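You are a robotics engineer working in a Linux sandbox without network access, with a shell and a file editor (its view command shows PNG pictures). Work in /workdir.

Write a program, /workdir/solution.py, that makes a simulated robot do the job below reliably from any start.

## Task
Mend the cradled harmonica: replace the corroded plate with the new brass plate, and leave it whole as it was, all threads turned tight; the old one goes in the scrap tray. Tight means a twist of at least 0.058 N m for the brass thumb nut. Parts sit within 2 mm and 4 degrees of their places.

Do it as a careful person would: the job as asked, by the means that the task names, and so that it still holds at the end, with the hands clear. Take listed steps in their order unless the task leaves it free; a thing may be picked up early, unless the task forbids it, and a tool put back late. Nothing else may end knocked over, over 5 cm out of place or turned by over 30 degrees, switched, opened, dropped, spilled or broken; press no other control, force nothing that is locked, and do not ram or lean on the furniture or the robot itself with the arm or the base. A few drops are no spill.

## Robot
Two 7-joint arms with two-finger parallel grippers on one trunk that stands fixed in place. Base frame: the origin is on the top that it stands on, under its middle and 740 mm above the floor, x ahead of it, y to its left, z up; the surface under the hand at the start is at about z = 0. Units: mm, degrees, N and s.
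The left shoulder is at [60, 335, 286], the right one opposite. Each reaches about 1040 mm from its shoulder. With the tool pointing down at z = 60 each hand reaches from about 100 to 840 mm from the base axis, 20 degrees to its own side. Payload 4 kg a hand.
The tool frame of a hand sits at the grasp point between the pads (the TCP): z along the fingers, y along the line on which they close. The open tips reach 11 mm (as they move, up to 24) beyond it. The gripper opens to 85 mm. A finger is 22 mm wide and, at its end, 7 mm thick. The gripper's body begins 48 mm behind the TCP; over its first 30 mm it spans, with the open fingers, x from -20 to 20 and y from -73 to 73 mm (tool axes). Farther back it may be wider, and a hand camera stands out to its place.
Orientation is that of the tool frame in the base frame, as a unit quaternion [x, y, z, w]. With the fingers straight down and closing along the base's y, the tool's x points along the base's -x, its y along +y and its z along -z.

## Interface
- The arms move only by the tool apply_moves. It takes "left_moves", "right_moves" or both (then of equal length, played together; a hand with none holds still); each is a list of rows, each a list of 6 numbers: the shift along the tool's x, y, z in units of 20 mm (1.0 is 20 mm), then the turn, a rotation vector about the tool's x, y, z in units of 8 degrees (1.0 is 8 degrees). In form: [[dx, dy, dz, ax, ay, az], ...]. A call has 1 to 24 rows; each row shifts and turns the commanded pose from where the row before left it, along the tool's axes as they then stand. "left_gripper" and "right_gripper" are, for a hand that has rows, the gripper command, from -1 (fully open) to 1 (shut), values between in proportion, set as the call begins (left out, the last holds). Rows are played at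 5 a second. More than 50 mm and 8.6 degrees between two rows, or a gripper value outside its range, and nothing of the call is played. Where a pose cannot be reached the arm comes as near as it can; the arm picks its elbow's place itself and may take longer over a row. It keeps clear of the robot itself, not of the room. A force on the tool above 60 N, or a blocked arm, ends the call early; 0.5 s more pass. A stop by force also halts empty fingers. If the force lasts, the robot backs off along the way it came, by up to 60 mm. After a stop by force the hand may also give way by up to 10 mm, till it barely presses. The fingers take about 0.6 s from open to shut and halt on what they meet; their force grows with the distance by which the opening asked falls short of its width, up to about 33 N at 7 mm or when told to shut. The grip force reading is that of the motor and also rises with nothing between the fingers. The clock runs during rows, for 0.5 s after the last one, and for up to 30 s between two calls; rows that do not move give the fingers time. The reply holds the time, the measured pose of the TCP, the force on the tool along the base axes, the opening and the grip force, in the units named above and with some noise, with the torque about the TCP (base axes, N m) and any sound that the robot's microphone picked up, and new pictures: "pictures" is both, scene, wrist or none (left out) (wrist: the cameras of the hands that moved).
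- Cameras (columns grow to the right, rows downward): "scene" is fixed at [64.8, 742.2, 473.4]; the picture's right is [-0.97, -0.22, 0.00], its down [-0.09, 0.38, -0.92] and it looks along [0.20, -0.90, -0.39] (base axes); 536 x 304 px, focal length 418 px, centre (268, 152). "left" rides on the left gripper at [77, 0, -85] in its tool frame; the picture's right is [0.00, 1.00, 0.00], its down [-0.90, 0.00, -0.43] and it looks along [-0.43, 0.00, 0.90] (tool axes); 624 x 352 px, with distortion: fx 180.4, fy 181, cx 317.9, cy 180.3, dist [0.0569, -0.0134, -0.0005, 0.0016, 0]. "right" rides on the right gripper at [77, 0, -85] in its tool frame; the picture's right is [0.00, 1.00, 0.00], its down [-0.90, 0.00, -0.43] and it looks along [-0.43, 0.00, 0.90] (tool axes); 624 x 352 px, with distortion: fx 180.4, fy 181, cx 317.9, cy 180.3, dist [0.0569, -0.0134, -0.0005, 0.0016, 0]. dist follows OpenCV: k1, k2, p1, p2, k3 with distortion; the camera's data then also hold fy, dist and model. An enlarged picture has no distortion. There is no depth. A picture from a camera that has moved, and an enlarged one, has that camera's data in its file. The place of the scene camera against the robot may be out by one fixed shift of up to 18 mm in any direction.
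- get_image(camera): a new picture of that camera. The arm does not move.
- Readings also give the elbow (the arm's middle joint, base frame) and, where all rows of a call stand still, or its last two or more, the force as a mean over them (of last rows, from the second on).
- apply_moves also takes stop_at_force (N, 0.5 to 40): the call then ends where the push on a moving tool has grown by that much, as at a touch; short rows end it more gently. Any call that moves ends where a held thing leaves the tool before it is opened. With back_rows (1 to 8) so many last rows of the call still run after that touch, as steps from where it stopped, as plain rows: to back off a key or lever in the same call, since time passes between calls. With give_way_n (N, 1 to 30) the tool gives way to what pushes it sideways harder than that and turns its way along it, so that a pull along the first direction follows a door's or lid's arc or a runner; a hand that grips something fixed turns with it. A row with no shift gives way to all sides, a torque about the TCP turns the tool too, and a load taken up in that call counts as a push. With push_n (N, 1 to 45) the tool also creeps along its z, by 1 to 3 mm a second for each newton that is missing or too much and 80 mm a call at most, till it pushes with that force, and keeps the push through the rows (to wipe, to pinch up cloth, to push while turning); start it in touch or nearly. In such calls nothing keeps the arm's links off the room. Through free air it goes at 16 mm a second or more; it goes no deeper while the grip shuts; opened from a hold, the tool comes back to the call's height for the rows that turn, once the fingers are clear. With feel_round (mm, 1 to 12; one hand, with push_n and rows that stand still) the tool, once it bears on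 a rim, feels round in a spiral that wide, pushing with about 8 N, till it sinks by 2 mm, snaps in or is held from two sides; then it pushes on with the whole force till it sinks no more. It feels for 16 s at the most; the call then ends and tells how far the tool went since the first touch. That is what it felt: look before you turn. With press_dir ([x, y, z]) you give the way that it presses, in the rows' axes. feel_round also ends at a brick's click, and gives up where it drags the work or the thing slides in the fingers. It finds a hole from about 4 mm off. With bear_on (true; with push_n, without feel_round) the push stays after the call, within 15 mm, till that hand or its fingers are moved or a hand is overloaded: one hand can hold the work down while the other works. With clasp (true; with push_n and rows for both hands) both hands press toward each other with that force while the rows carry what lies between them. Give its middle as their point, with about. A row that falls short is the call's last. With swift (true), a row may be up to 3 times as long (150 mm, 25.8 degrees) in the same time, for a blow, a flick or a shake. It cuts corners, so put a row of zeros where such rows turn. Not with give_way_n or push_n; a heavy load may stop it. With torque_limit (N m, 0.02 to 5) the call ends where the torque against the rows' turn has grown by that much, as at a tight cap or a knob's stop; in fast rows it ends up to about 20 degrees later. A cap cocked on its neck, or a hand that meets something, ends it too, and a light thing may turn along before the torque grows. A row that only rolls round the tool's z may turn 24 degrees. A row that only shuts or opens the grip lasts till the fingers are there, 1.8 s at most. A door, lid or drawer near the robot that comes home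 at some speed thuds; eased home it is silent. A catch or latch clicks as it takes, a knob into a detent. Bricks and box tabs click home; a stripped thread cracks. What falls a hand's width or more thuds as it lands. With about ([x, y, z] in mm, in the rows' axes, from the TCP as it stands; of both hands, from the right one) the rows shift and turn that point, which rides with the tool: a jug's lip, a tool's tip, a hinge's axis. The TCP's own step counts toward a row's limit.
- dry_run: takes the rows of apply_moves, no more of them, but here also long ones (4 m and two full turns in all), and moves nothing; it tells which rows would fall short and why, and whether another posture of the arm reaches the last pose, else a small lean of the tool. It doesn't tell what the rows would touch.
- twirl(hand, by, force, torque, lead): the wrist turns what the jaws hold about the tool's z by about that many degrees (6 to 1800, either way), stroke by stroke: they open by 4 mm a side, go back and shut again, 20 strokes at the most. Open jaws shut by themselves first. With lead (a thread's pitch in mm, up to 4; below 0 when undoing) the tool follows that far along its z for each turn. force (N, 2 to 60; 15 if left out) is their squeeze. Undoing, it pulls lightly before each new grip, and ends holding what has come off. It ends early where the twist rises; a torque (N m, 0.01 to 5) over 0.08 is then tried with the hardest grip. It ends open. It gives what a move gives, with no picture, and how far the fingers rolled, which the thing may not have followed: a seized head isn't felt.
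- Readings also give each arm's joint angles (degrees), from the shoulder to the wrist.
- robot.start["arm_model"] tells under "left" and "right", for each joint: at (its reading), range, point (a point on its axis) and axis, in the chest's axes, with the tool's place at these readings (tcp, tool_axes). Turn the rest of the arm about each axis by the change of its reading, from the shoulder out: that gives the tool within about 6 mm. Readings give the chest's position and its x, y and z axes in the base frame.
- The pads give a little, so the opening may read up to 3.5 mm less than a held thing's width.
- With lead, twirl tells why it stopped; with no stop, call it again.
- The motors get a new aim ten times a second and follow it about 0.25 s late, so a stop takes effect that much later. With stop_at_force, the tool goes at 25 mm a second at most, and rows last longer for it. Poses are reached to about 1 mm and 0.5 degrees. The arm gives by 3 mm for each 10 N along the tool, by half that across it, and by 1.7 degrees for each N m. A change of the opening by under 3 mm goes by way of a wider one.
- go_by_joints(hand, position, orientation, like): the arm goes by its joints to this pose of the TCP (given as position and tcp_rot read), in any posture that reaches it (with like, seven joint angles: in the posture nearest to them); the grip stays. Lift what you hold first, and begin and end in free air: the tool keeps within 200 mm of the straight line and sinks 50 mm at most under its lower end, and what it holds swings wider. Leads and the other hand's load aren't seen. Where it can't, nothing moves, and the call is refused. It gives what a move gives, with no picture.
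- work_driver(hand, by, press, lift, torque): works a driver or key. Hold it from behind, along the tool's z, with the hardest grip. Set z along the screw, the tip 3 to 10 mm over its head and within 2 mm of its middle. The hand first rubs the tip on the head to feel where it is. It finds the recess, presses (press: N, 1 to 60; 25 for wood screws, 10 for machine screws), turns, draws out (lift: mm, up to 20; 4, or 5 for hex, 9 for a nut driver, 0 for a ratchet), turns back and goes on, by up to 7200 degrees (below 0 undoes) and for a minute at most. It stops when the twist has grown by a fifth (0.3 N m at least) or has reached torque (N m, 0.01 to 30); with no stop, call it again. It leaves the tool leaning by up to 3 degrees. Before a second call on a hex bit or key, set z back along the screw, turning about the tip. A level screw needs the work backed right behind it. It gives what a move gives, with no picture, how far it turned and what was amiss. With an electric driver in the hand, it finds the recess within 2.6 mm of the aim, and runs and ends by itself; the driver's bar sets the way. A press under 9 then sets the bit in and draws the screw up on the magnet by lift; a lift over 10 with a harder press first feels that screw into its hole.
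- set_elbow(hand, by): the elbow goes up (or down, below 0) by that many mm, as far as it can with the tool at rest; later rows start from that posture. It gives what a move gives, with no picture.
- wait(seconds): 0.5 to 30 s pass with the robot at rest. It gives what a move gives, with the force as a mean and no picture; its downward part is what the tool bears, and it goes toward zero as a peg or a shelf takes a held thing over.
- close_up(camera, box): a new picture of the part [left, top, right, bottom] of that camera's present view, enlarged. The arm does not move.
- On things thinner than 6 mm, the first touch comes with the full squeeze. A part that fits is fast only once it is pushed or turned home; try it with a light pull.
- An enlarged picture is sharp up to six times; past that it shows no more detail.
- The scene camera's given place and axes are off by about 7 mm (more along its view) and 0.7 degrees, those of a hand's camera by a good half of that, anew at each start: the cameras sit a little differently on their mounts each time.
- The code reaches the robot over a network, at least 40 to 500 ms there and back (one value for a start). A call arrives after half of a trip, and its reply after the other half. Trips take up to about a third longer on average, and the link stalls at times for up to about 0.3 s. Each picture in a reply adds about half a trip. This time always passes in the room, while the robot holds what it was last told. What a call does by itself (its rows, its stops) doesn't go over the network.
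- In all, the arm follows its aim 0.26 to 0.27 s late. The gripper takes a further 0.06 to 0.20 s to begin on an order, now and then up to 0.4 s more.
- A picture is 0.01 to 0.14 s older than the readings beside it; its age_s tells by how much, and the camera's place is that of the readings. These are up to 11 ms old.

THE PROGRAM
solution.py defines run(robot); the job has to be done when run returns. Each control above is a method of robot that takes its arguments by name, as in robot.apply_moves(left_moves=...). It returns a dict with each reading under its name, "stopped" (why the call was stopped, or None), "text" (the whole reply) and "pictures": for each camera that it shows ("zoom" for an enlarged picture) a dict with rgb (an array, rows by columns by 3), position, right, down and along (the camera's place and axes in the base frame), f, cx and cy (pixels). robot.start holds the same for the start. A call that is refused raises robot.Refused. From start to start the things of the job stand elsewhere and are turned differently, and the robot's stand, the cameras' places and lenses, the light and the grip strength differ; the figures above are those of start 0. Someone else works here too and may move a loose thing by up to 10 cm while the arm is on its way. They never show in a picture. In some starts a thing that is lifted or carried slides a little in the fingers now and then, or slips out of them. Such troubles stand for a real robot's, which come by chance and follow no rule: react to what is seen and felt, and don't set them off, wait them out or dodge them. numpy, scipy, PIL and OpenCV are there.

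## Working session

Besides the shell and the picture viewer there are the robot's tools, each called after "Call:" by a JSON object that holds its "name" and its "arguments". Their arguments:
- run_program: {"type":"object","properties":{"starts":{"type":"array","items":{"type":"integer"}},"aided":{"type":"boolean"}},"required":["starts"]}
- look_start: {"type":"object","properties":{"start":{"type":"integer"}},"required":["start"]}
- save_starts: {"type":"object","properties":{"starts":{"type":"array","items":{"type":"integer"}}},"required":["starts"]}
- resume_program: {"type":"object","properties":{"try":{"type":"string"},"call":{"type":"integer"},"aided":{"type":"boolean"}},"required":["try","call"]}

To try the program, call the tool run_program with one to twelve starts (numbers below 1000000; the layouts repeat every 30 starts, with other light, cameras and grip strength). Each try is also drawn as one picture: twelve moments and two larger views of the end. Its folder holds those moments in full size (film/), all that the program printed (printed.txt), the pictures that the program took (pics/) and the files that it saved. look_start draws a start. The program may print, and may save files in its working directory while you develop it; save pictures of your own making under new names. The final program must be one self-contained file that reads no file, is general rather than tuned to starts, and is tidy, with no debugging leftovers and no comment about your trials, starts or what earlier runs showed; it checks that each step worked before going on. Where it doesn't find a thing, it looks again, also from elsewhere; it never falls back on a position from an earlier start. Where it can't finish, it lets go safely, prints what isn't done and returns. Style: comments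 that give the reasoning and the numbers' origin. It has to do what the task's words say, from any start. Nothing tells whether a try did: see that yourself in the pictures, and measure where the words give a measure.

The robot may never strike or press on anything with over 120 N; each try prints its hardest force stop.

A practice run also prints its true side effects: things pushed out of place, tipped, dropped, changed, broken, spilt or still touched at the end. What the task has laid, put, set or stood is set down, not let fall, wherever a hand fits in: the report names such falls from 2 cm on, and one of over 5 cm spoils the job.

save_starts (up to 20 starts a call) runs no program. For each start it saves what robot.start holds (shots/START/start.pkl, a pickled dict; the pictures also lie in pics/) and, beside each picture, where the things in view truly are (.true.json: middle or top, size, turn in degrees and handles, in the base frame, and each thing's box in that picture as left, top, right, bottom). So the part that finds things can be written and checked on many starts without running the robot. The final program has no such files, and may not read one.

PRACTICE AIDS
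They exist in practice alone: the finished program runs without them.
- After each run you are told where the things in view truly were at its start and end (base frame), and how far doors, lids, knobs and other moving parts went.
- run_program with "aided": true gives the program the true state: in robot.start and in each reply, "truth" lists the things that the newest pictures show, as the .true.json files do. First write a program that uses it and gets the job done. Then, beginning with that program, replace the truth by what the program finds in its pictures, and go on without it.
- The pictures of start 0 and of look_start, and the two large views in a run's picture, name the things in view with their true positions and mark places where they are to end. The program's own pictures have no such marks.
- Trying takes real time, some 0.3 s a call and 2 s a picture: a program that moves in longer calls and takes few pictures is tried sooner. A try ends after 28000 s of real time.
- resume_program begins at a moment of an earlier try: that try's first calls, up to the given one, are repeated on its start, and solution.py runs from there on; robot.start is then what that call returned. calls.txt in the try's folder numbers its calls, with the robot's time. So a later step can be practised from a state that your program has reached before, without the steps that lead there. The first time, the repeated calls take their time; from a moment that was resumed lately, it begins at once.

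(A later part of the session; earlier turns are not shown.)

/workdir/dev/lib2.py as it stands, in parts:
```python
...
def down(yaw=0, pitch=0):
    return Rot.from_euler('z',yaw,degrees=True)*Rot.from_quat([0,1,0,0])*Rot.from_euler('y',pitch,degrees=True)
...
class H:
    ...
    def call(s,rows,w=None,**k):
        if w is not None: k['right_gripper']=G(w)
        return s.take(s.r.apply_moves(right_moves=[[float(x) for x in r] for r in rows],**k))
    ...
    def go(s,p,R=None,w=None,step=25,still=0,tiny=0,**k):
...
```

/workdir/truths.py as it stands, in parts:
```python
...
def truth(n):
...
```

```bash
cd /workdir && cat truths.py; python3 - <<'E'
from truths import truth
import pickle,numpy as np
seen={}
for n in range(30):
    s=pickle.load(open(f'shots/{n}/start.pkl','rb'))
    T=truth(n)
    T=T.values() if isinstance(T,dict) else T
    tall=[]
    for t in T:
        for x in (t if isinstance(t,list) else [t]):
            z=x.get('foot_top_z',[0,0])[1]
            if z>60: tall.append((x['name'][:14],[int(v) for v in x['centre'][:2]],int(z)))
    print(n,s['left_position'],s['right_position'],s['chest position'],tall)
E
cat > dev/e12.py <<'E'
def run(robot):
    h=H(robot); rng=np.random.default_rng(1)
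    robot.apply_moves(left_moves=[[0.2,1.5,0,0,0,0]]*8)
    h.go([217,95,120],down(-90))
    log=[]
    def row(d,tag,n=1,**k):
        d=np.array(d,float); r=list(h.cR.inv().apply(d)/20/n)+[0,0,0]; h.call([r]*n,**k); h.cp=h.cp+d
        log.append(dict(tag=tag,d=d.tolist(),e=(h.p-h.cp).round(2).tolist(),r=np.degrees((h.R*h.cR.inv()).as_rotvec()).round(2).tolist()))
    for a in (.04,.15,.4,1,3):
        h.go([217,95,150]); h.go([217,95,120],step=40)
        for i in range(16): row([0,0,a*(-1)**i],'z%g'%a)
    for k in range(10):
        h.go([217,95,150]); h.go([217,95,120],step=40); tgt=np.array([217,95,120.])
        for i in range(5):
            row(tgt-h.p,'fix%d'%i); log[-1]['miss']=(h.p-tgt).round(2).tolist()
    for k in range(6):
        h.go([217,95,150]); h.go([217,95,120],step=40)
        for i in range(3): row([0,0,-4],'sf',n=4,stop_at_force=5)
    json.dump(log,open('log.json','w'))
E
cat dev/lib2.py dev/e12.py > solution.py
```

```text
import json,pickle,sys
def truth(n):
    d={}
    for c in ['right','left','scene']:
        t=json.load(open(f'shots/{n}/pics/000_{c}.true.json'))
        for k,v in t.items():
            if isinstance(v,list):
                for x in v:
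                    key=(x['name'],tuple(x.get('centre',x.get('top',[]))))
                    d[key]=x
    return list(d.values())
if __name__=='__main__':
  for n in map(int,sys.argv[1:]):
    s=pickle.load(open(f'shots/{n}/start.pkl','rb'))
    print('==',n,s['left_position'],s['right_position'],s['chest position'], s['pictures']['scene']['position'], s['pictures']['right']['f'])
    for x in sorted(truth(n),key=lambda x:x['name']):
        if any(w in x['name'] for w in ['plate','comb','cover','nut','scrap','leaflet','board']):
            print('   ',x['name'],x.get('centre',x.get('top')),x.get('size'),x.get('yaw'),x.get('tilt'))
    print('    others:',[ (x['name']) for x in truth(n) if not any(w in x['name'] for w in ['plate','comb','cover','nut','scrap','leaflet','board'])])
0 [374.5, 267.1, 360.4] [367.6, -80.6, 323.1] [-0.2, -0.1, 285.9] [('harmonica leaf', [505, 90], 265)]
1 [399.7, 227.2, 299.7] [371.3, -60.3, 305.1] [0.1, 0.1, 285.9] [('harmonica leaf', [482, 27], 265)]
2 [426.4, 172.1, 311.0] [411.0, -206.2, 354.0] [-0.1, 0.2, 285.9] [('harmonica leaf', [556, 17], 265)]
3 [502.7, 279.8, 291.8] [446.4, -109.6, 323.7] [-0.1, 0.1, 285.9] [('harmonica leaf', [514, 189], 265)]
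4 [531.8, 336.6, 270.8] [437.2, -141.7, 262.4] [0.1, 0.0, 285.9] [('harmonica leaf', [503, -17], 265), ('white tub', [325, -485], 85)]
5 [450.3, 92.7, 285.2] [470.4, -272.4, 295.0] [0.0, 0.0, 285.8] [('harmonica leaf', [548, -74], 265)]
6 [412.4, 203.1, 296.0] [442.2, -126.5, 327.7] [-0.0, 0.1, 285.9] [('harmonica leaf', [512, 150], 265)]
7 [432.1, 330.5, 316.9] [439.7, -134.1, 291.3] [0.0, -0.1, 285.7] [('harmonica leaf', [497, -12], 265)]
8 [493.9, 386.4, 313.7] [374.2, -37.2, 325.1] [0.1, -0.1, 285.8] [('harmonica leaf', [550, 86], 265)]
9 [462.3, 285.9, 326.1] [448.3, -102.8, 260.1] [0.1, 0.1, 285.8] [('harmonica leaf', [500, 96], 265)]
10 [381.8, 256.4, 306.6] [446.8, -109.8, 320.9] [0.1, -0.0, 285.8] [('harmonica leaf', [483, 93], 265)]
11 [392.7, 239.2, 362.4] [445.6, -114.1, 284.0] [0.1, -0.1, 285.5] [('harmonica leaf', [478, 81], 265)]
12 [444.7, 117.0, 296.0] [400.2, -226.9, 337.3] [0.1, -0.0, 285.6] [('harmonica leaf', [559, 10], 265)]
13 [417.2, 193.8, 360.8] [468.8, -275.2, 292.3] [0.1, -0.1, 285.8] [('harmonica leaf', [557, 126], 265)]
14 [381.1, 436.4, 324.4] [376.2, 3.8, 324.9] [-0.0, 0.1, 285.8] [('harmonica leaf', [500, 192], 265)]
15 [384.9, 252.3, 319.7] [372.3, -54.9, 316.3] [0.0, -0.2, 285.8] [('harmonica leaf', [513, 157], 265)]
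16 [460.9, 468.7, 301.3] [373.9, 39.4, 283.3] [-0.0, 0.1, 285.7] [('harmonica leaf', [512, 83], 265)]
17 [515.3, 490.4, 307.1] [374.1, 39.4, 304.0] [0.1, -0.0, 285.9] [('harmonica leaf', [558, 179], 265)]
18 [443.2, 443.6, 365.1] [375.7, -21.0, 266.7] [0.1, -0.1, 286.0] [('harmonica leaf', [507, 246], 265)]
19 [475.7, 327.5, 332.1] [443.0, -123.5, 270.5] [-0.0, -0.1, 286.0] [('harmonica leaf', [488, 171], 265)]
20 [450.9, 303.7, 258.3] [368.1, -78.5, 327.7] [-0.1, 0.0, 285.8] [('harmonica leaf', [508, 132], 265)]
21 [394.0, 237.3, 343.6] [441.5, -128.7, 292.1] [-0.0, -0.0, 285.7] [('harmonica leaf', [513, 177], 265)]
22 [505.1, 274.7, 283.3] [452.3, -82.3, 290.1] [-0.0, -0.0, 285.8] [('harmonica leaf', [480, 86], 265)]
23 [469.0, 274.2, 282.3] [372.2, -54.6, 344.1] [0.1, -0.1, 285.7] [('harmonica leaf', [502, 18], 265)]
24 [466.6, 279.1, 304.2] [372.4, -54.6, 327.6] [-0.0, -0.0, 286.0] [('harmonica leaf', [511, 144], 265)]
25 [410.9, 206.7, 299.4] [450.8, -91.2, 291.1] [0.1, 0.0, 285.8] [('harmonica leaf', [493, -14], 265)]
26 [385.9, 250.2, 336.6] [440.7, -131.5, 337.6] [-0.1, 0.1, 285.8] [('harmonica leaf', [487, -25], 265)]
27 [471.6, 270.2, 262.8] [443.4, -121.7, 310.5] [-0.0, 0.1, 285.7] [('harmonica leaf', [495, 75], 265)]
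28 [513.0, 527.2, 297.6] [374.8, -31.9, 275.8] [-0.1, 0.0, 285.7] [('harmonica leaf', [513, 195], 265)]
29 [399.6, 227.6, 322.5] [366.2, -85.5, 341.1] [0.0, -0.1, 285.7] [('harmonica leaf', [566, 4], 265)]
```

Call:
{"name": "run_program", "arguments": {"starts": [0], "aided": true}}

```text
start 0: the program ran to its end; ended at 210 s after 192 calls; force stops 0; side effects: none; picture: runs/016_start0/film.png
truly, at the start (base frame, mm): brass plate middle [212.0, -120.0, 18.0], turned -90.0 degrees; wooden comb middle [217.0, 95.0, 33.0], turned -90.0 degrees; silver plate middle [217.0, 95.0, 39.0], turned -90.0 degrees; top cover middle [217.0, 95.0, 43.0], turned -90.0 degrees; brass thumb nut middle [217.0, 168.0, 47.0], turned -90.0 degrees; brass thumb nut middle [217.0, 22.0, 47.0], turned -90.0 degrees; corroded plate middle [217.0, 95.0, 28.0], turned -90.0 degrees; harp scrap top [317.0, -115.0, 13.0], turned -90.0 degrees; scrap tray middle [317.0, -115.0, 19.0], turned -90.0 degrees; harmonica leaflet middle [505.0, 90.0, 133.0], turned -97.0 degrees; repair board middle [262.0, 95.0, 13.0], turned -90.0 degrees; blue plug middle [459.0, -278.0, 6.0], turned -90.0 degrees; blue patch lead middle [362.0, -301.0, 3.0]; trackball ball middle [214.0, -299.0, 31.0], turned 101.0 degrees; blue plug middle [459.0, -323.0, 6.0], turned -90.0 degrees; small white dish middle [214.0, -299.0, 10.0], turned -79.0 degrees
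truly, at the end (base frame, mm): brass plate middle [212.0, -120.0, 18.0], turned -90.0 degrees; wooden comb middle [217.0, 95.0, 33.0], turned -90.0 degrees; silver plate middle [217.0, 95.0, 39.0], turned -90.0 degrees; top cover middle [217.0, 95.0, 43.0], turned -90.0 degrees; brass thumb nut middle [217.0, 168.0, 47.0], turned -90.0 degrees; brass thumb nut middle [217.0, 22.0, 47.0], turned -90.0 degrees; corroded plate middle [217.0, 95.0, 28.0], turned -90.0 degrees; harp scrap top [317.0, -115.0, 13.0], turned -90.0 degrees; lower cover middle [217.0, 95.0, 34.0], turned -90.0 degrees; repair board middle [262.0, 95.0, 13.0], turned -90.0 degrees; scrap tray middle [317.0, -115.0, 19.0], turned -90.0 degrees; harmonica leaflet middle [505.0, 90.0, 133.0], turned -97.0 degrees; red t-shirt middle [347.0, 683.0, 48.0]; red patch lead middle [362.0, 492.0, 3.0]; red plug middle [459.0, 514.0, 6.0], turned -90.0 degrees; red plug middle [459.0, 469.0, 6.0], turned -90.0 degrees
 [0.01, 0.0, 0.0] w 85.2 g 0.0 
go [217.  95. 120.]    t148.5 p [215.8  94.9 120.3] e [-1.2 -0.1  0.3] dR [-0.2 -0.  -0. ] F [-0.1 -0.3  0.2] T [-0.01, -0.01, 0.04] w 85.2 g 0.2 
go [217.  95. 150.]    t154.4 p [217.4  94.2 151.4] e [ 0.4 -0.8  1.4] dR [ 0.1 -0.1 -0. ] F [-0.2 -0.6  0.6] T [-0.03, 0.02, 0.0] w 85.2 g 0.1 
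go [217.  95. 120.]    t155.4 p [215.8  93.4 120.8] e [-1.2 -1.6  0.8] dR [-0.2 -0.  -0. ] F [ 0.1 -0.6 -0.4] T [-0.02, 0.0, -0.01] w 85.2 g 0.1 
go [217.  95. 150.]    t161.4 p [216.1  95.3 152. ] e [-0.9  0.3  2. ] dR [ 0.1 -0.1 -0. ] F [ 0.5  0.1 -0.2] T [-0.02, -0.06, 0.02] w 85.2 g 0.1 
go [217.  95. 120.]    t162.4 p [215.7  94.9 121.8] e [-1.3 -0.1  1.8] dR [-0.1 -0.1 -0. ] F [0.8 0.  0.3] T [0.02, 0.0, -0.01] w 85.2 g 0.1 
go [217.  95. 150.]    t168.5 p [216.2  95.6 148.8] e [-0.8  0.6 -1.2] dR [ 0.1 -0.1 -0. ] F [-0.4  0.1  0.2] T [0.0, -0.02, -0.01] w 85.2 g 0.1 
go [217.  95. 120.]    t169.5 p [216.   94.7 117.1] e [-1.  -0.3 -2.9] dR [-0.2 -0.  -0. ] F [ 0.4  0.8 -0.2] T [-0.03, -0.02, -0.02] w 85.2 g 0.1 
go [217.  95. 150.]    t176.2 p [216.3  95.7 148.8] e [-0.7  0.7 -1.2] dR [ 0.  -0.2 -0. ] F [-0.6 -0.7  0.9] T [0.01, -0.01, 0.02] w 85.2 g 0.1 
go [217.  95. 120.]    t177.9 p [216.9  95.  121.2] e [-0.1  0.   1.2] dR [ 0.  -0.2 -0. ] F [-1.   0.5  0.2] T [0.0, -0.01, 0.0] w 85.2 g 0.1 
go [217.  95. 150.]    t183.9 p [217.1  96.2 151.5] e [0.1 1.2 1.5] dR [ 0.  -0.2 -0. ] F [-1.2  0.3  0.2] T [0.04, -0.01, 0.01] w 85.2 g 0.1 
go [217.  95. 120.]    t184.8 p [217.2  96.2 119.3] e [ 0.2  1.2 -0.7] dR [-0.2 -0.  -0. ] F [-0.8  0.3 -0.4] T [0.02, 0.04, 0.01] w 85.2 g 0.1 
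go [217.  95. 150.]    t190.7 p [216.1  94.5 151.7] e [-0.9 -0.5  1.7] dR [ 0.1 -0.1 -0. ] F [ 0.2  0.4 -0.5] T [-0.01, -0.01, 0.01] w 85.2 g 0.1 
go [217.  95. 120.]    t191.6 p [216.7  94.3 121.5] e [-0.3 -0.7  1.5] dR [-0.2 -0.  -0. ] F [ 0.7 -0.9  0.1] T [0.04, 0.02, -0.02] w 85.2 g 0.1 
go [217.  95. 150.]    t197.5 p [218.3  94.9 150.3] e [ 1.3 -0.1  0.3] dR [ 0.1 -0.1 -0. ] F [0.2 0.3 0. ] T [0.01, -0.01, -0.02] w 85.2 g 0.0 
go [217.  95. 120.]    t198.4 p [217.1  93.1 121.1] e [ 0.1 -1.9  1.1] dR [ 0.  -0.2 -0. ] F [-0.1 -0.2 -0.5] T [-0.02, 0.0, -0.01] w 85.2 g 0.1 
go [217.  95. 150.]    t204.2 p [218.   94.2 151.4] e [ 1.  -0.8  1.4] dR [ 0.1 -0.1 -0. ] F [0.  0.3 0.5] T [0.01, 0.0, -0.02] w 85.2 g 0.0 
go [217.  95. 120.]    t205.2 p [217.5  94.8 120.3] e [ 0.5 -0.2  0.3] dR [-0.2 -0.  -0. ] F [ 0.4 -1.2 -0.2] T [0.03, 0.02, 0.0] w 85.2 g 0.1
```

```bash
cd /workdir && python3 - <<'E'
import json,numpy as np
L=json.load(open('runs/016_start0/log.json'))
last=None
for x in L:
    if x['tag'][0]=='z':
        if x['tag']!=last: print('\n',x['tag'],end=' ')
        print(np.round(x['e'],1).tolist(),end='')
    elif x['tag'][0]=='f':
        if x['tag']=='fix0': print('\nfix',end=' ')
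        print(np.round(x['miss'],1).tolist(),np.round(x['e'],1).tolist(),end=' | ')
    else: print('\nsf',x['e'],end='')
    last=x['tag']
E
```

```text
 z0.04 [-0.2, -0.9, 0.6][-0.2, -0.9, 0.6][-0.2, -0.9, 0.6][-0.2, -0.9, 0.6][-0.2, -0.9, 0.6][-0.2, -0.9, 0.6][-0.2, -0.9, 0.6][-0.2, -0.9, 0.6][-0.2, -0.9, 0.6][-0.2, -0.9, 0.6][-0.2, -0.9, 0.6][-0.2, -0.9, 0.6][-0.2, -0.9, 0.6][-0.2, -0.9, 0.6][-0.2, -0.9, 0.6][-0.2, -0.9, 0.6]
 z0.15 [-0.3, 1.4, 0.0][-0.2, 0.8, 0.4][-1.3, 0.4, 0.0][-1.2, 0.4, 0.2][-1.2, 0.4, 0.0][-1.2, 0.4, 0.2][-0.3, 0.6, -0.0][-0.4, 0.6, 0.1][0.1, -0.5, 1.2][0.1, -0.5, 1.2][0.1, -0.5, 1.0][0.0, -0.3, -0.2][-0.2, -0.4, 0.8][-0.2, -0.5, 0.8][-1.2, -0.7, 0.6][-1.1, -0.7, 0.8]
 z0.4 [0.8, -1.4, 0.6][0.8, -1.4, 0.9][0.5, -0.3, 0.4][0.6, -0.4, 0.8][0.6, -0.4, 0.4][0.6, -0.4, 0.8][-0.8, -0.7, 0.6][-0.1, -1.5, -0.2][-0.5, -0.8, 0.6][-0.5, -0.5, -0.2][-0.2, -1.6, -0.5][0.7, -1.5, -0.2][-0.4, -1.5, 0.4][-0.3, -1.5, 0.6][-0.3, -1.6, -0.8][-0.5, -0.4, -0.3]
 z1 [-0.3, 0.5, 0.8][0.7, 0.6, 0.8][-0.2, 0.4, 0.6][0.3, -0.8, 1.4][0.2, -0.8, 0.4][-0.2, 0.1, 0.3][0.2, -1.1, 0.7][-0.1, -1.1, 0.4][0.0, -1.0, 0.9][0.2, -1.0, -0.4][1.2, -1.1, 1.0][0.0, -1.1, 0.6][-0.1, -1.2, 0.8][0.1, -1.1, 0.5][-0.3, -0.3, 0.6][-0.2, -0.4, 1.5]
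 z3 [0.2, -0.3, 1.7][0.6, -0.9, 0.7][1.0, -1.7, 0.0][-0.3, -1.7, -0.5][0.5, -0.7, 0.5][0.7, -0.7, -0.4][0.5, -1.0, 0.5][0.2, 0.1, 0.2][-0.8, -0.1, 0.0][-0.6, 0.0, 0.0][-0.7, -0.1, 0.6][-0.6, -0.9, 0.6][-0.9, 0.0, 0.9][-0.4, -0.5, 1.1][-0.5, -0.6, 1.4][-0.2, -1.8, 0.7]
fix [-1.0, 0.0, 0.3] [0.1, -2.2, -0.1] | [0.2, 0.5, 0.0] [0.3, -1.7, -0.1] | [-0.8, 0.3, 0.2] [-0.5, -1.4, 0.1] | [0.5, 0.4, 0.1] [-0.0, -1.0, 0.2] | [0.4, 0.5, 0.1] [0.4, -0.5, 0.3] | 
fix [0.8, -0.2, -0.6] [1.4, 0.3, 0.4] | [-1.0, -0.7, 0.2] [0.4, -0.4, 0.6] | [-0.2, 0.1, -0.5] [0.2, -0.3, 0.1] | [-0.6, -0.4, 0.5] [-0.4, -0.7, 0.6] | [0.5, -0.2, -0.4] [0.1, -0.9, 0.2] | 
fix [-0.6, 1.1, 1.1] [1.9, 0.4, 1.9] | [-0.7, -0.2, -1.0] [1.2, 0.2, 0.9] | [-0.7, -0.7, -0.2] [0.5, -0.5, 0.7] | [0.4, -0.3, 0.9] [0.9, -0.8, 1.6] | [-0.6, -0.5, -0.2] [0.3, -1.3, 1.4] | 
fix [0.6, 0.0, 0.2] [-0.6, -1.7, 1.5] | [0.1, 1.0, 0.4] [-0.5, -0.7, 1.9] | [0.4, 1.1, -1.0] [-0.1, 0.4, 0.9] | [-0.6, -0.6, 0.5] [-0.7, -0.2, 1.4] | [0.7, -0.5, -0.8] [0.0, -0.7, 0.6] | 
fix [0.8, 0.4, -0.2] [2.0, -1.2, -0.5] | [-1.6, 0.8, 2.1] [0.4, -0.4, 1.6] | [0.3, -0.1, -0.6] [0.7, -0.5, 1.0] | [0.2, 0.0, -0.4] [0.9, -0.5, 0.6] | [-1.1, -0.3, 0.6] [-0.2, -0.8, 1.2] | 
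fix [0.4, 0.6, 1.4] [2.0, 0.1, 1.2] | [-0.6, 0.4, -1.2] [1.4, 0.5, 0.0] | [-0.4, -0.7, 1.4] [1.0, -0.2, 1.4] | [-0.6, 0.0, -0.2] [0.4, -0.2, 1.2] | [0.5, 0.4, -0.1] [0.9, 0.2, 1.1] | 
fix [0.4, -0.6, 0.3] [-0.2, -1.3, 1.6] | [0.3, -0.5, 0.4] [0.1, -1.8, 2.0] | [-0.1, 0.9, -0.9] [0.0, -0.9, 1.1] | [0.1, 0.8, 0.2] [0.1, -0.1, 1.3] | [0.5, -0.3, 0.3] [0.6, -0.4, 1.6] | 
fix [1.0, 0.2, -0.4] [-0.2, 0.1, -0.1] | [-0.3, 0.1, 0.1] [-0.5, 0.2, -0.0] | [-0.2, 0.0, -0.2] [-0.7, 0.2, -0.2] | [1.0, -1.0, -0.4] [0.3, -0.8, -0.6] | [-0.2, -0.1, 1.0] [0.1, -0.9, 0.4] | 
fix [0.4, 0.7, -0.3] [-0.8, -0.9, 0.5] | [-0.5, -0.5, -0.2] [-1.3, -1.4, 0.3] | [1.0, -0.2, 0.1] [-0.3, -1.6, 0.4] | [0.7, 0.9, -0.2] [0.4, -0.7, 0.2] | [-0.1, -0.4, 0.9] [0.3, -1.1, 1.1] | 
fix [0.9, 0.1, -0.7] [-0.4, 0.0, 1.1] | [-0.1, 0.1, -0.9] [-0.5, 0.1, 0.2] | [0.8, 0.1, 0.4] [0.3, 0.2, 0.6] | [-0.3, -0.3, 0.2] [0.0, -0.1, 0.8] | [-0.3, -0.3, 0.2] [-0.3, -0.4, 1.0] | 
sf [-0.3, -0.1, -0.4]
sf [0.8, 0.0, -1.1]
sf [1.1, -0.3, 0.9]
sf [0.4, -0.5, 1.3]
sf [-0.5, -1.5, 1.0]
sf [0.6, -0.3, 1.7]
sf [0.7, 0.6, -0.5]
sf [-0.2, -0.5, 1.1]
sf [-0.1, -0.2, 0.7]
sf [-0.7, 0.9, 0.3]
sf [0.6, 1.5, 1.1]
sf [0.6, 0.9, 0.9]
sf [0.1, -0.8, 0.7]
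sf [0.0, -0.6, 1.0]
sf [0.7, -1.2, 1.1]
sf [0.3, -0.4, 0.1]
sf [0.4, -0.5, 0.1]
sf [0.4, -0.4, 0.8]
```

```bash
cd /workdir && cat > dev/e12.py <<'E'
def run(robot):
    h=H(robot); rng=np.random.default_rng(1)
    robot.apply_moves(left_moves=[[0.2,1.5,0,0,0,0]]*8)
    h.go([270,160,120],down(-90),w=20)
    def st(tag,p0): print(tag,'t',h.l['clock'],'moved',h.p-p0,'F',h.F,h.stop,[x[:150] for x in h.l['text'].split('\n') if x and not x.startswith(('left_','right_','clock','chest','left joints','right joints'))])
    for n,f in [(1,1),(1,2),(2,2),(4,2),(1,1),(2,1),(3,1),(1,5)]:
        p0=h.p; h.call([[0]*6]*n,push_n=f); st('creep %d %g'%(n,f),p0)
        p0=h.p; h.call([[0]*6]); st('   zero',p0)
        h.cp=h.p.copy(); h.go([270,160,120],step=5)
    for a in (.045,.07,.095):
        for i in range(3):
            p0=h.p; h.call([[a/20*(-1)**i,0,0,0,0,0]]*24); st('small %g'%a,p0)
    for f,n in ((1,6),(2,6),(1,12),(3,6)):
        h.cp=h.p.copy(); h.go([270,160,45],step=5)
        p0=h.p; h.call([[0]*6]*n,push_n=f); st('touch %d %g'%(n,f),p0); print(h.p)
        p0=h.p; h.call([[0]*6]*3); st('   zero',p0)
    h.cp=h.p.copy(); h.go([270,160,100],step=5)
    for i in range(8):
        p0=h.p; h.call([[0,0,0,0,0,2*(-1)**i]]*3); st('roll',p0)
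    for i in range(8):
        p0=h.p; h.call([[0,0,.15*(-1)**i,0,0,0]],swift=True); st('swift',p0)
    for i in range(6):
        p0=h.p; h.call([[0,0,.15*(-1)**i,0,0,0]],give_way_n=3); st('give',p0)
E
cat dev/lib2.py dev/e12.py > solution.py
```

```text
(no output)
```

Call:
{"name": "run_program", "arguments": {"starts": [0], "aided": true}}

```text
start 0: the program ran to its end; ended at 134 s after 70 calls; force stops 0; side effects: none; picture: runs/017_start0/film.png
truly, at the start (base frame, mm): brass plate middle [212.0, -120.0, 18.0], turned -90.0 degrees; wooden comb middle [217.0, 95.0, 33.0], turned -90.0 degrees; silver plate middle [217.0, 95.0, 39.0], turned -90.0 degrees; top cover middle [217.0, 95.0, 43.0], turned -90.0 degrees; brass thumb nut middle [217.0, 168.0, 47.0], turned -90.0 degrees; brass thumb nut middle [217.0, 22.0, 47.0], turned -90.0 degrees; corroded plate middle [217.0, 95.0, 28.0], turned -90.0 degrees; harp scrap top [317.0, -115.0, 13.0], turned -90.0 degrees; scrap tray middle [317.0, -115.0, 19.0], turned -90.0 degrees; harmonica leaflet middle [505.0, 90.0, 133.0], turned -97.0 degrees; repair board middle [262.0, 95.0, 13.0], turned -90.0 degrees; blue plug middle [459.0, -278.0, 6.0], turned -90.0 degrees; blue patch lead middle [362.0, -301.0, 3.0]; trackball ball middle [214.0, -299.0, 31.0], turned 101.0 degrees; blue plug middle [459.0, -323.0, 6.0], turned -90.0 degrees; small white dish middle [214.0, -299.0, 10.0], turned -79.0 degrees
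truly, at the end (base frame, mm): brass plate middle [212.0, -120.0, 18.0], turned -90.0 degrees; wooden comb middle [217.0, 95.0, 33.0], turned -90.0 degrees; silver plate middle [217.0, 95.0, 39.0], turned -90.0 degrees; top cover middle [217.0, 95.0, 43.0], turned -90.0 degrees; brass thumb nut middle [217.0, 168.0, 47.0], turned -90.0 degrees; brass thumb nut middle [217.0, 22.0, 47.0], turned -90.0 degrees; corroded plate middle [217.0, 95.0, 28.0], turned -90.0 degrees; harp scrap top [317.0, -115.0, 13.0], turned -90.0 degrees; repair board middle [262.0, 95.0, 13.0], turned -90.0 degrees; harmonica leaflet middle [505.0, 90.0, 133.0], turned -97.0 degrees; scrap tray middle [317.0, -115.0, 19.0], turned -90.0 degrees; red t-shirt middle [347.0, 683.0, 48.0]; red patch lead middle [362.0, 492.0, 3.0]; red plug middle [459.0, 514.0, 6.0], turned -90.0 degrees; red plug middle [459.0, 469.0, 6.0], turned -90.0 degrees; white tub middle [325.0, 675.0, 43.0], turned -90.0 degrees
268.  160.2  41.6]
   zero t 91.9 moved [0.  0.1 0.1] F [ 0.26  0.01 -0.02] None []
go [270. 160.  45.]    t92.9 p [270.3 160.7  45. ] e [0.3 0.7 0. ] dR [-0.1 -0.2  0.2] F [-0.5 -0.8 -0.2] T [-0.03, 0.03, 0.01] w 19.9 g 0.1 
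touch 6 2 t 94.8 moved [-0.3 -0.3 -5.7] F [ 0.14  0.1  -0.12] None []
[270.  160.4  39.3]
   zero t 96.3 moved [0.  0.1 0.2] F [-0.17 -0.02  0.12] None []
go [270. 160.  45.]    t97.5 p [269.9 160.2  45.4] e [-0.1  0.2  0.4] dR [-0.1 -0.2  0.2] F [-0.2  0.1 -0.5] T [0.02, 0.0, -0.01] w 19.9 g 0.0 
touch 12 1 t 100.7 moved [-0.2 -0.7 -4.9] F [-0.03  0.    0.11] None []
[269.7 159.5  40.5]
   zero t 102.1 moved [0.  0.1 0.1] F [-0.08 -0.11  0.01] None []
go [270. 160.  45.]    t103.0 p [270.6 160.9  44.1] e [ 0.6  0.9 -0.9] dR [-0.1 -0.2  0.2] F [-0.5  0.8  0.3] T [0.0, 0.0, 0.01] w 19.9 g 0.0 
touch 6 3 t 105.0 moved [-0.7 -0.7 -7.8] F [-0.1   0.16 -0.2 ] None []
[269.9 160.2  36.3]
   zero t 106.3 moved [0.1 0.1 0.2] F [ 0.16 -0.11 -0.07] None []
go [270. 160. 100.]    t109.7 p [271.2 161.3 100.7] e [1.2 1.3 0.7] dR [-0.1 -0.2  0.2] F [0.4 0.3 0.2] T [0.01, -0.01, -0.01] w 19.9 g 0.1 
roll t 111.0 moved [-0.1 -1.2 -0.8] F [ 0.2 -0.6  0.7] None []
roll t 112.4 moved [-0.9 -0.1 -0.2] F [-0.1  0.5 -0.4] None []
roll t 113.8 moved [1.4 0.1 0.2] F [ 0.4  0.3 -0.8] None []
roll t 115.1 moved [-1.8  0.5  0.2] F [-1.4 -0.3  0.2] None []
roll t 116.6 moved [ 0.5 -0.9  0.6] F [ 1.1  0.4 -0.2] None []
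roll t 118.0 moved [ 0.1  1.8 -0.4] F [ 0.5 -0.5 -0.7] None []
roll t 119.3 moved [ 0.3 -0.9 -0.6] F [ 0.6 -0.8  0.4] None []
roll t 120.7 moved [-0.4 -0.2  1.4] F [ 0.  -0.1 -0.4] None []
swift t 121.6 moved [-0.6  0.  -4. ] F [ 0.6  0.2 -0.2] None []
swift t 122.6 moved [0.8 0.5 3.1] F [-0.7 -0.2 -0.5] None []
swift t 123.5 moved [-1.2 -0.4 -3.3] F [-0.5  0.   0.3] None []
swift t 124.5 moved [ 0.3 -1.   3.3] F [ 0.4 -0.4  0.4] None []
swift t 125.4 moved [ 0.   0.2 -3.6] F [ 0.3 -0.4  0.4] None []
swift t 126.4 moved [1.1 0.3 3.4] F [ 0.2  0.3 -0.2] None []
swift t 127.4 moved [ 0.2 -1.2 -3.9] F [-0.8 -0.2 -0.1] None []
swift t 128.4 moved [-0.2  1.2  4. ] F [0.1 0.5 0.2] None []
give t 129.3 moved [-0.1 -0.3 -3.3] F [-0.1 -0.4  0.1] None []
give t 130.3 moved [ 0.3 -0.3  2.9] F [ 0.2 -0.9  0. ] None []
give t 131.3 moved [-0.1 -0.2 -3.4] F [-0.2 -0.4 -0.1] None []
give t 132.2 moved [0.3 0.5 3.7] F [ 0.2  0.7 -0.2] None []
give t 133.2 moved [-0.3 -0.3 -3.4] F [ 0.1 -0.4  0.3] None []
give t 134.2 moved [0.2 0.4 3.4] F [-0.2 -1.4  0.3] None []
```

```bash
cd /workdir && grep -v '^go' runs/017_start0/printed.txt | cut -c1-260
```

```text
creep 1 1 t 10.3 moved [-0.2 -0.2  0.1] F [-0.1 -0.4 -0.1] None []
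   zero t 11.3 moved [0. 0. 0.] F [ 0.17 -0.1   0.13] None []
creep 1 2 t 13.4 moved [ 0.   0.1 -0.9] F [-0.4  0.1 -0.1] None []
   zero t 14.4 moved [0. 0. 0.] F [0.   0.23 0.16] None []
creep 2 2 t 16.5 moved [ 0.2 -0.1 -1.5] F [ 0.26  0.07 -0.03] None []
   zero t 17.7 moved [0.1 0.  0.2] F [ 0.31 -0.17 -0.25] None []
creep 4 2 t 20.3 moved [ 0.  -0.2 -3.8] F [-0.23  0.22 -0.01] None []
   zero t 21.2 moved [0.1 0.1 0.3] F [ 0.17  0.   -0.42] None []
creep 1 1 t 23.3 moved [ 0.   0.  -0.1] F [-0.4 -0.8  0.3] None []
   zero t 24.3 moved [0. 0. 0.] F [-0.31  0.09 -0.31] None []
creep 2 1 t 26.4 moved [-0.2 -0.1 -1.4] F [-0.01 -0.05 -0.34] None []
   zero t 27.4 moved [0.  0.  0.1] F [ 0.    0.36 -0.05] None []
creep 3 1 t 29.8 moved [-0.3 -0.3 -1.4] F [ 0.19 -0.06 -0.04] None []
   zero t 30.7 moved [0.  0.1 0.2] F [-0.54 -0.11  0.13] None []
creep 1 5 t 32.6 moved [-0.1  0.  -2.1] F [0.4 0.2 0.3] None []
   zero t 33.6 moved [0.1 0.1 0.4] F [-0.23  0.32 -0.26] None []
small 0.045 t 40.2 moved [-0.2  0.1 -0.1] F [-0.13 -0.03  0.02] None []
small 0.045 t 45.7 moved [0.1 0.  0. ] F [-0.1   0.04  0.08] None []
small 0.045 t 51.3 moved [0.  0.1 0. ] F [-0.03  0.04 -0.06] None []
small 0.07 t 56.8 moved [-0.7  2.4  1.2] F [-0.1  0.5  0.2] None []
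small 0.07 t 62.4 moved [ 0.3 -1.6 -0.3] F [ 0.   0.4 -0.4] None []
small 0.07 t 68.0 moved [0.  2.  0.1] F [-1.2  0.  -0.7] None []
small 0.095 t 73.6 moved [ 0.3  2.7 -0.6] F [0.4 0.8 0.6] None []
small 0.095 t 79.1 moved [-0.8 -1.9  0.5] F [ 0.5 -0.4  0.3] None []
small 0.095 t 84.7 moved [1.9 1.3 0.4] F [ 0.1  0.8 -0.2] None []
touch 6 1 t 90.6 moved [ 0.4  0.2 -2.2] F [ 0.15  0.18 -0.07] None []
[268.  160.2  41.6]
   zero t 91.9 moved [0.  0.1 0.1] F [ 0.26  0.01 -0.02] None []
touch 6 2 t 94.8 moved [-0.3 -0.3 -5.7] F [ 0.14  0.1  -0.12] None []
[270.  160.4  39.3]
   zero t 96.3 moved [0.  0.1 0.2] F [-0.17 -0.02  0.12] None []
touch 12 1 t 100.7 moved [-0.2 -0.7 -4.9] F [-0.03  0.    0.11] None []
[269.7 159.5  40.5]
   zero t 102.1 moved [0.  0.1 0.1] F [-0.08 -0.11  0.01] None []
touch 6 3 t 105.0 moved [-0.7 -0.7 -7.8] F [-0.1   0.16 -0.2 ] None []
[269.9 160.2  36.3]
   zero t 106.3 moved [0.1 0.1 0.2] F [ 0.16 -0.11 -0.07] None []
roll t 111.0 moved [-0.1 -1.2 -0.8] F [ 0.2 -0.6  0.7] None []
roll t 112.4 moved [-0.9 -0.1 -0.2] F [-0.1  0.5 -0.4] None []
roll t 113.8 moved [1.4 0.1 0.2] F [ 0.4  0.3 -0.8] None []
roll t 115.1 moved [-1.8  0.5  0.2] F [-1.4 -0.3  0.2] None []
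roll t 116.6 moved [ 0.5 -0.9  0.6] F [ 1.1  0.4 -0.2] None []
roll t 118.0 moved [ 0.1  1.8 -0.4] F [ 0.5 -0.5 -0.7] None []
roll t 119.3 moved [ 0.3 -0.9 -0.6] F [ 0.6 -0.8  0.4] None []
roll t 120.7 moved [-0.4 -0.2  1.4] F [ 0.  -0.1 -0.4] None []
swift t 121.6 moved [-0.6  0.  -4. ] F [ 0.6  0.2 -0.2] None []
swift t 122.6 moved [0.8 0.5 3.1] F [-0.7 -0.2 -0.5] None []
swift t 123.5 moved [-1.2 -0.4 -3.3] F [-0.5  0.   0.3] None []
swift t 124.5 moved [ 0.3 -1.   3.3] F [ 0.4 -0.4  0.4] None []
swift t 125.4 moved [ 0.   0.2 -3.6] F [ 0.3 -0.4  0.4] None []
swift t 126.4 moved [1.1 0.3 3.4] F [ 0.2  0.3 -0.2] None []
swift t 127.4 moved [ 0.2 -1.2 -3.9] F [-0.8 -0.2 -0.1] None []
swift t 128.4 moved [-0.2  1.2  4. ] F [0.1 0.5 0.2] None []
give t 129.3 moved [-0.1 -0.3 -3.3] F [-0.1 -0.4  0.1] None []
give t 130.3 moved [ 0.3 -0.3  2.9] F [ 0.2 -0.9  0. ] None []
give t 131.3 moved [-0.1 -0.2 -3.4] F [-0.2 -0.4 -0.1] None []
give t 132.2 moved [0.3 0.5 3.7] F [ 0.2  0.7 -0.2] None []
give t 133.2 moved [-0.3 -0.3 -3.4] F [ 0.1 -0.4  0.3] None []
give t 134.2 moved [0.2 0.4 3.4] F [-0.2 -1.4  0.3] None []
```

```bash
cd /workdir && cat > dev/e12.py <<'E'
def run(robot):
    h=H(robot); rng=np.random.default_rng(1)
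    robot.apply_moves(left_moves=[[0.2,1.5,0,0,0,0]]*8)
    h.go([270,160,80],down(-90),w=20)
    log=[]
    for k in range(16):
        h.go([270,160,80],step=5 if k%2 else 20); e=[(h.p-h.cp).round(2).tolist()]
        for i in range(4):
            h.call([[0]*6]*3,push_n=2.5); e.append((h.p-h.cp).round(2).tolist())
        h.cp[2]=h.p[2]
        log.append(e); print('LOG',e)
    for k in range(12):
        h.go([270,160,80],step=5); e=[(h.p-h.cp).round(2).tolist()]
        for i in range(3):
            d=rng.normal(0,.6,3); d[2]=0; r=list(h.cR.inv().apply(d)/20)+[0,0,0]
            h.call([r]+[[0]*6]*2,push_n=2.5); h.cp=h.cp+d; e.append((h.p-h.cp).round(2).tolist())
        h.cp[2]=h.p[2]
        print('LOG2',e)
    for k in range(6):
        h.go([270,160,40],step=5); 
        for i in range(2):
            h.call([[0]*6]*10,push_n=1.5 if k%2 else 3); print('LOG3',h.p,h.F,h.l['right_ft_force'])
        h.cp[2]=h.p[2]
E
cat dev/lib2.py dev/e12.py > solution.py
```

```text
(no output)
```

Call:
{"name": "run_program", "arguments": {"starts": [0], "aided": true}}

```text
start 0: the program ran to its end; ended at 222 s after 148 calls; force stops 0; side effects: harp board is still touched; picture: runs/018_start0/film.png
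truly, at the start (base frame, mm): brass plate middle [212.0, -120.0, 18.0], turned -90.0 degrees; wooden comb middle [217.0, 95.0, 33.0], turned -90.0 degrees; silver plate middle [217.0, 95.0, 39.0], turned -90.0 degrees; top cover middle [217.0, 95.0, 43.0], turned -90.0 degrees; brass thumb nut middle [217.0, 168.0, 47.0], turned -90.0 degrees; brass thumb nut middle [217.0, 22.0, 47.0], turned -90.0 degrees; corroded plate middle [217.0, 95.0, 28.0], turned -90.0 degrees; harp scrap top [317.0, -115.0, 13.0], turned -90.0 degrees; scrap tray middle [317.0, -115.0, 19.0], turned -90.0 degrees; harmonica leaflet middle [505.0, 90.0, 133.0], turned -97.0 degrees; repair board middle [262.0, 95.0, 13.0], turned -90.0 degrees; blue plug middle [459.0, -278.0, 6.0], turned -90.0 degrees; blue patch lead middle [362.0, -301.0, 3.0]; trackball ball middle [214.0, -299.0, 31.0], turned 101.0 degrees; blue plug middle [459.0, -323.0, 6.0], turned -90.0 degrees; small white dish middle [214.0, -299.0, 10.0], turned -79.0 degrees
truly, at the end (base frame, mm): brass plate middle [212.0, -120.0, 18.0], turned -90.0 degrees; wooden comb middle [217.0, 95.0, 33.0], turned -90.0 degrees; silver plate middle [217.0, 95.0, 39.0], turned -90.0 degrees; top cover middle [217.0, 95.0, 43.0], turned -90.0 degrees; brass thumb nut middle [217.0, 168.0, 46.0], turned -90.0 degrees; brass thumb nut middle [217.0, 22.0, 46.0], turned -90.0 degrees; corroded plate middle [217.0, 95.0, 28.0], turned -90.0 degrees; harp scrap top [317.0, -115.0, 13.0], turned -90.0 degrees; repair board middle [262.0, 95.0, 13.0], turned -90.0 degrees; lower cover middle [217.0, 95.0, 34.0], turned -90.0 degrees; harmonica leaflet middle [505.0, 90.0, 133.0], turned -97.0 degrees; scrap tray middle [317.0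, -115.0, 19.0], turned -90.0 degrees; red patch lead middle [362.0, 492.0, 3.0]; red t-shirt middle [347.0, 683.0, 48.0]; red plug middle [459.0, 469.0, 6.0], turned -90.0 degrees; red plug middle [459.0, 514.0, 6.0], turned -90.0 degrees
9] e [-1.1  2.3 -0.1] dR [ 0.3 -0.2 -0.2] F [ 0.2  0.2 -0.3] T [-0.01, 0.02, -0.03] w 19.9 g 0.1 
LOG2 [[-1.1, 2.3, -0.1], [-1.71, 1.65, -3.1], [-2.05, 1.66, -5.8], [-1.99, 1.82, -9.4]]
go [270. 160.  80.]    t165.4 p [268.1 162.1  79.6] e [-1.9  2.1 -0.4] dR [ 0.3 -0.2 -0. ] F [-0.8  0.2  0.1] T [0.04, 0.0, -0.01] w 19.9 g 0.0 
LOG2 [[-1.9, 2.1, -0.4], [-1.72, 1.58, -4.0], [-0.95, 1.67, -7.6], [-1.65, 1.6, -10.7]]
go [270. 160.  80.]    t170.9 p [269.7 162.5  80.4] e [-0.3  2.5  0.4] dR [ 0.3 -0.2 -0. ] F [-0.5  0.   1.3] T [0.02, -0.01, 0.0] w 19.9 g 0.0 
LOG2 [[-0.3, 2.5, 0.4], [-0.63, 2.65, -2.4], [-0.77, 1.91, -6.1], [-0.49, 1.99, -9.2]]
go [270. 160.  80.]    t176.2 p [269.1 161.8  80.4] e [-0.9  1.8  0.4] dR [ 0.3 -0.2 -0. ] F [-0.4  0.4  0.7] T [-0.01, -0.02, -0.02] w 19.9 g 0.1 
LOG2 [[-0.9, 1.8, 0.4], [-0.9, 1.89, -3.3], [-0.92, 1.59, -5.5], [-1.15, 2.21, -9.1]]
go [270. 160.  40.]    t182.4 p [267.2 162.2  40.1] e [-2.8  2.2  0.1] dR [ 0.2 -0.1 -0. ] F [-1.   0.5  0.2] T [0.0, -0.01, 0.0] w 19.9 g 0.1 
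LOG3 [267.7 162.2  33. ] [-0.31 -0.36  1.72] [-0.9, -0.5, 3.6]
LOG3 [267.7 162.2  33. ] [-0.17 -0.4   3.04] [-1.5, -1.0, 4.5]
go [270. 160.  40.]    t189.1 p [267.7 162.9  38.7] e [-2.3  2.9 -1.3] dR [ 0.2 -0.2 -0. ] F [-0.3  0.  -0.5] T [0.01, -0.02, -0.01] w 19.9 g 0.1 
LOG3 [268.  162.4  32.9] [-0.08 -0.2   0.52] [-0.2, -0.1, 2.3]
LOG3 [268.  162.4  32.9] [0.   0.05 1.54] [-0.1, -0.1, 0.5]
go [270. 160.  40.]    t195.9 p [268.2 162.3  39.9] e [-1.8  2.3 -0.1] dR [ 0.3 -0.2 -0. ] F [-1.   0.6 -0.1] T [-0.02, 0.01, 0.04] w 19.9 g 0.1 
LOG3 [268.  162.1  32.9] [-0.12 -0.22  1.65] [-0.3, -0.6, 3.4]
LOG3 [268.  162.1  32.9] [-0.32 -0.57  3.26] [0.0, -1.5, 4.0]
go [270. 160.  40.]    t202.5 p [267.8 161.8  38.3] e [-2.2  1.8 -1.7] dR [ 0.2 -0.1 -0. ] F [-0.8 -0.1  0.7] T [0.03, -0.02, -0.03] w 19.9 g 0.0 
LOG3 [268.1 162.2  33.1] [0.01 0.07 0.28] [-0.5, -0.3, 3.3]
LOG3 [268.1 162.2  33.1] [0.06 0.19 1.52] [-0.4, 0.6, 0.6]
go [270. 160.  40.]    t209.3 p [268.3 162.4  40.6] e [-1.7  2.4  0.6] dR [ 0.3 -0.2 -0. ] F [ 0.3 -0.2 -0.2] T [0.0, -0.02, -0.03] w 19.9 g 0.1 
LOG3 [268.6 162.5  33. ] [-0.08 -0.23  1.36] [-0.1, -0.6, 3.5]
LOG3 [268.6 162.5  33. ] [ 0.03 -0.57  2.9 ] [-0.2, -0.4, 3.3]
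go [270. 160.  40.]    t216.1 p [268.6 162.4  39. ] e [-1.4  2.4 -1. ] dR [ 0.2 -0.2 -0. ] F [0.3 0.2 0.4] T [0.01, -0.06, -0.04] w 19.9 g 0.1 
LOG3 [268.7 162.8  33.4] [-0.1  -0.01  0.19] [-0.6, -1.0, 1.3]
LOG3 [268.7 162.8  33.4] [0.13 0.03 1.38] [-0.4, 0.3, 0.6]
```

```bash
cd /workdir && grep '^LOG' runs/018_start0/printed.txt | cut -c1-260
```

```text
LOG [[-1.9, -2.0, 4.0], [-1.9, -2.2, 0.3], [-1.9, -1.9, -2.1], [-1.8, -1.9, -5.7], [-1.7, -1.6, -8.6]]
LOG [[-1.5, -3.0, -0.5], [-1.5, -2.8, -4.2], [-1.4, -2.6, -7.1], [-1.2, -2.4, -10.3], [-1.3, -3.0, -13.1]]
LOG [[-1.4, -3.5, 0.6], [-1.3, -3.7, -2.3], [-1.4, -3.7, -5.9], [-1.1, -3.6, -8.1], [-1.3, -3.7, -12.0]]
LOG [[-1.2, -4.0, 0.1], [-1.1, -3.9, -2.5], [-2.2, -3.9, -5.8], [-1.8, -3.4, -9.2], [-1.9, -3.4, -12.9]]
LOG [[-1.9, -3.4, 1.1], [-1.6, -3.5, -1.8], [-1.4, -3.5, -5.4], [-1.4, -3.5, -8.4], [-1.6, -3.4, -11.4]]
LOG [[-1.9, -2.7, -0.7], [-1.9, -2.9, -3.2], [-2.1, -3.1, -6.5], [-1.9, -2.8, -10.3], [-1.7, -3.2, -13.8]]
LOG [[-1.8, -3.2, 0.1], [-1.9, -3.1, -3.1], [-1.8, -2.9, -6.7], [-1.8, -3.0, -9.8], [-1.7, -3.2, -12.2]]
LOG [[-1.9, -3.2, -0.1], [-1.7, -3.3, -3.5], [-1.8, -3.1, -6.5], [-2.0, -2.8, -10.2], [-1.9, -2.7, -13.0]]
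LOG [[-2.0, -3.1, -0.4], [-2.0, -3.0, -3.0], [-2.0, -3.0, -6.2], [-2.0, -2.8, -9.8], [-2.0, -3.4, -13.0]]
LOG [[-2.7, -2.6, 0.0], [-2.4, -2.7, -3.6], [-2.6, -2.2, -5.9], [-2.5, -2.0, -9.5], [-2.9, -2.7, -12.0]]
LOG [[-3.2, -1.9, -0.6], [-3.4, -1.8, -3.4], [-3.0, -2.0, -6.4], [-3.3, -1.9, -9.6], [-3.6, -2.1, -13.5]]
LOG [[-3.3, -0.9, 1.5], [-3.5, -1.2, -2.3], [-3.1, -1.0, -5.4], [-3.4, -0.8, -8.7], [-3.1, -1.0, -12.1]]
LOG [[-2.4, -1.2, 0.9], [-2.6, -1.4, -2.3], [-2.6, -1.1, -5.7], [-2.6, -1.1, -9.0], [-2.7, -1.3, -12.1]]
LOG [[-2.9, -2.1, -0.4], [-2.8, -1.7, -2.8], [-2.8, -1.6, -6.4], [-2.7, -1.4, -10.0], [-3.0, -1.9, -13.1]]
LOG [[-2.0, -0.7, 1.5], [-1.8, -1.9, -2.2], [-2.6, -1.2, -5.7], [-2.5, -1.2, -9.1], [-2.5, -1.5, -12.1]]
LOG [[-2.2, -1.3, 0.1], [-2.1, -1.1, -3.8], [-2.1, -1.1, -6.4], [-1.9, -1.0, -10.0], [-2.1, -1.1, -13.6]]
LOG2 [[-2.0, -1.1, 0.4], [-2.21, -1.49, -3.4], [-2.73, -1.14, -6.1], [-2.4, -0.98, -9.0]]
LOG2 [[-2.0, -1.1, 0.0], [-2.08, -0.62, -2.8], [-1.93, -1.42, -6.2], [-2.09, -1.14, -9.8]]
LOG2 [[-1.9, 0.2, 0.0], [-1.23, 0.25, -2.6], [-1.17, -0.02, -6.2], [-1.84, -0.29, -8.9]]
LOG2 [[-2.2, 0.0, -0.6], [-1.85, -0.13, -4.2], [-1.52, -0.06, -7.9], [-1.64, 0.05, -10.1]]
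LOG2 [[-2.3, 0.5, 0.3], [-2.09, 0.99, -3.7], [-1.26, 0.63, -6.9], [-1.41, 0.89, -9.4]]
LOG2 [[-2.2, 1.2, -0.7], [-2.16, 0.98, -3.1], [-1.71, 1.64, -6.3], [-1.52, 1.3, -9.5]]
LOG2 [[-2.4, 2.3, -0.4], [-2.53, 1.54, -4.1], [-2.12, 1.79, -7.5], [-2.05, 1.83, -9.9]]
LOG2 [[-2.3, 2.2, 0.0], [-2.24, 1.78, -3.4], [-2.78, 1.62, -6.7], [-2.13, 1.99, -10.1]]
LOG2 [[-1.1, 2.3, -0.1], [-1.71, 1.65, -3.1], [-2.05, 1.66, -5.8], [-1.99, 1.82, -9.4]]
LOG2 [[-1.9, 2.1, -0.4], [-1.72, 1.58, -4.0], [-0.95, 1.67, -7.6], [-1.65, 1.6, -10.7]]
LOG2 [[-0.3, 2.5, 0.4], [-0.63, 2.65, -2.4], [-0.77, 1.91, -6.1], [-0.49, 1.99, -9.2]]
LOG2 [[-0.9, 1.8, 0.4], [-0.9, 1.89, -3.3], [-0.92, 1.59, -5.5], [-1.15, 2.21, -9.1]]
LOG3 [267.7 162.2  33. ] [-0.31 -0.36  1.72] [-0.9, -0.5, 3.6]
LOG3 [267.7 162.2  33. ] [-0.17 -0.4   3.04] [-1.5, -1.0, 4.5]
LOG3 [268.  162.4  32.9] [-0.08 -0.2   0.52] [-0.2, -0.1, 2.3]
LOG3 [268.  162.4  32.9] [0.   0.05 1.54] [-0.1, -0.1, 0.5]
LOG3 [268.  162.1  32.9] [-0.12 -0.22  1.65] [-0.3, -0.6, 3.4]
LOG3 [268.  162.1  32.9] [-0.32 -0.57  3.26] [0.0, -1.5, 4.0]
LOG3 [268.1 162.2  33.1] [0.01 0.07 0.28] [-0.5, -0.3, 3.3]
LOG3 [268.1 162.2  33.1] [0.06 0.19 1.52] [-0.4, 0.6, 0.6]
LOG3 [268.6 162.5  33. ] [-0.08 -0.23  1.36] [-0.1, -0.6, 3.5]
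LOG3 [268.6 162.5  33. ] [ 0.03 -0.57  2.9 ] [-0.2, -0.4, 3.3]
LOG3 [268.7 162.8  33.4] [-0.1  -0.01  0.19] [-0.6, -1.0, 1.3]
LOG3 [268.7 162.8  33.4] [0.13 0.03 1.38] [-0.4, 0.3, 0.6]
```

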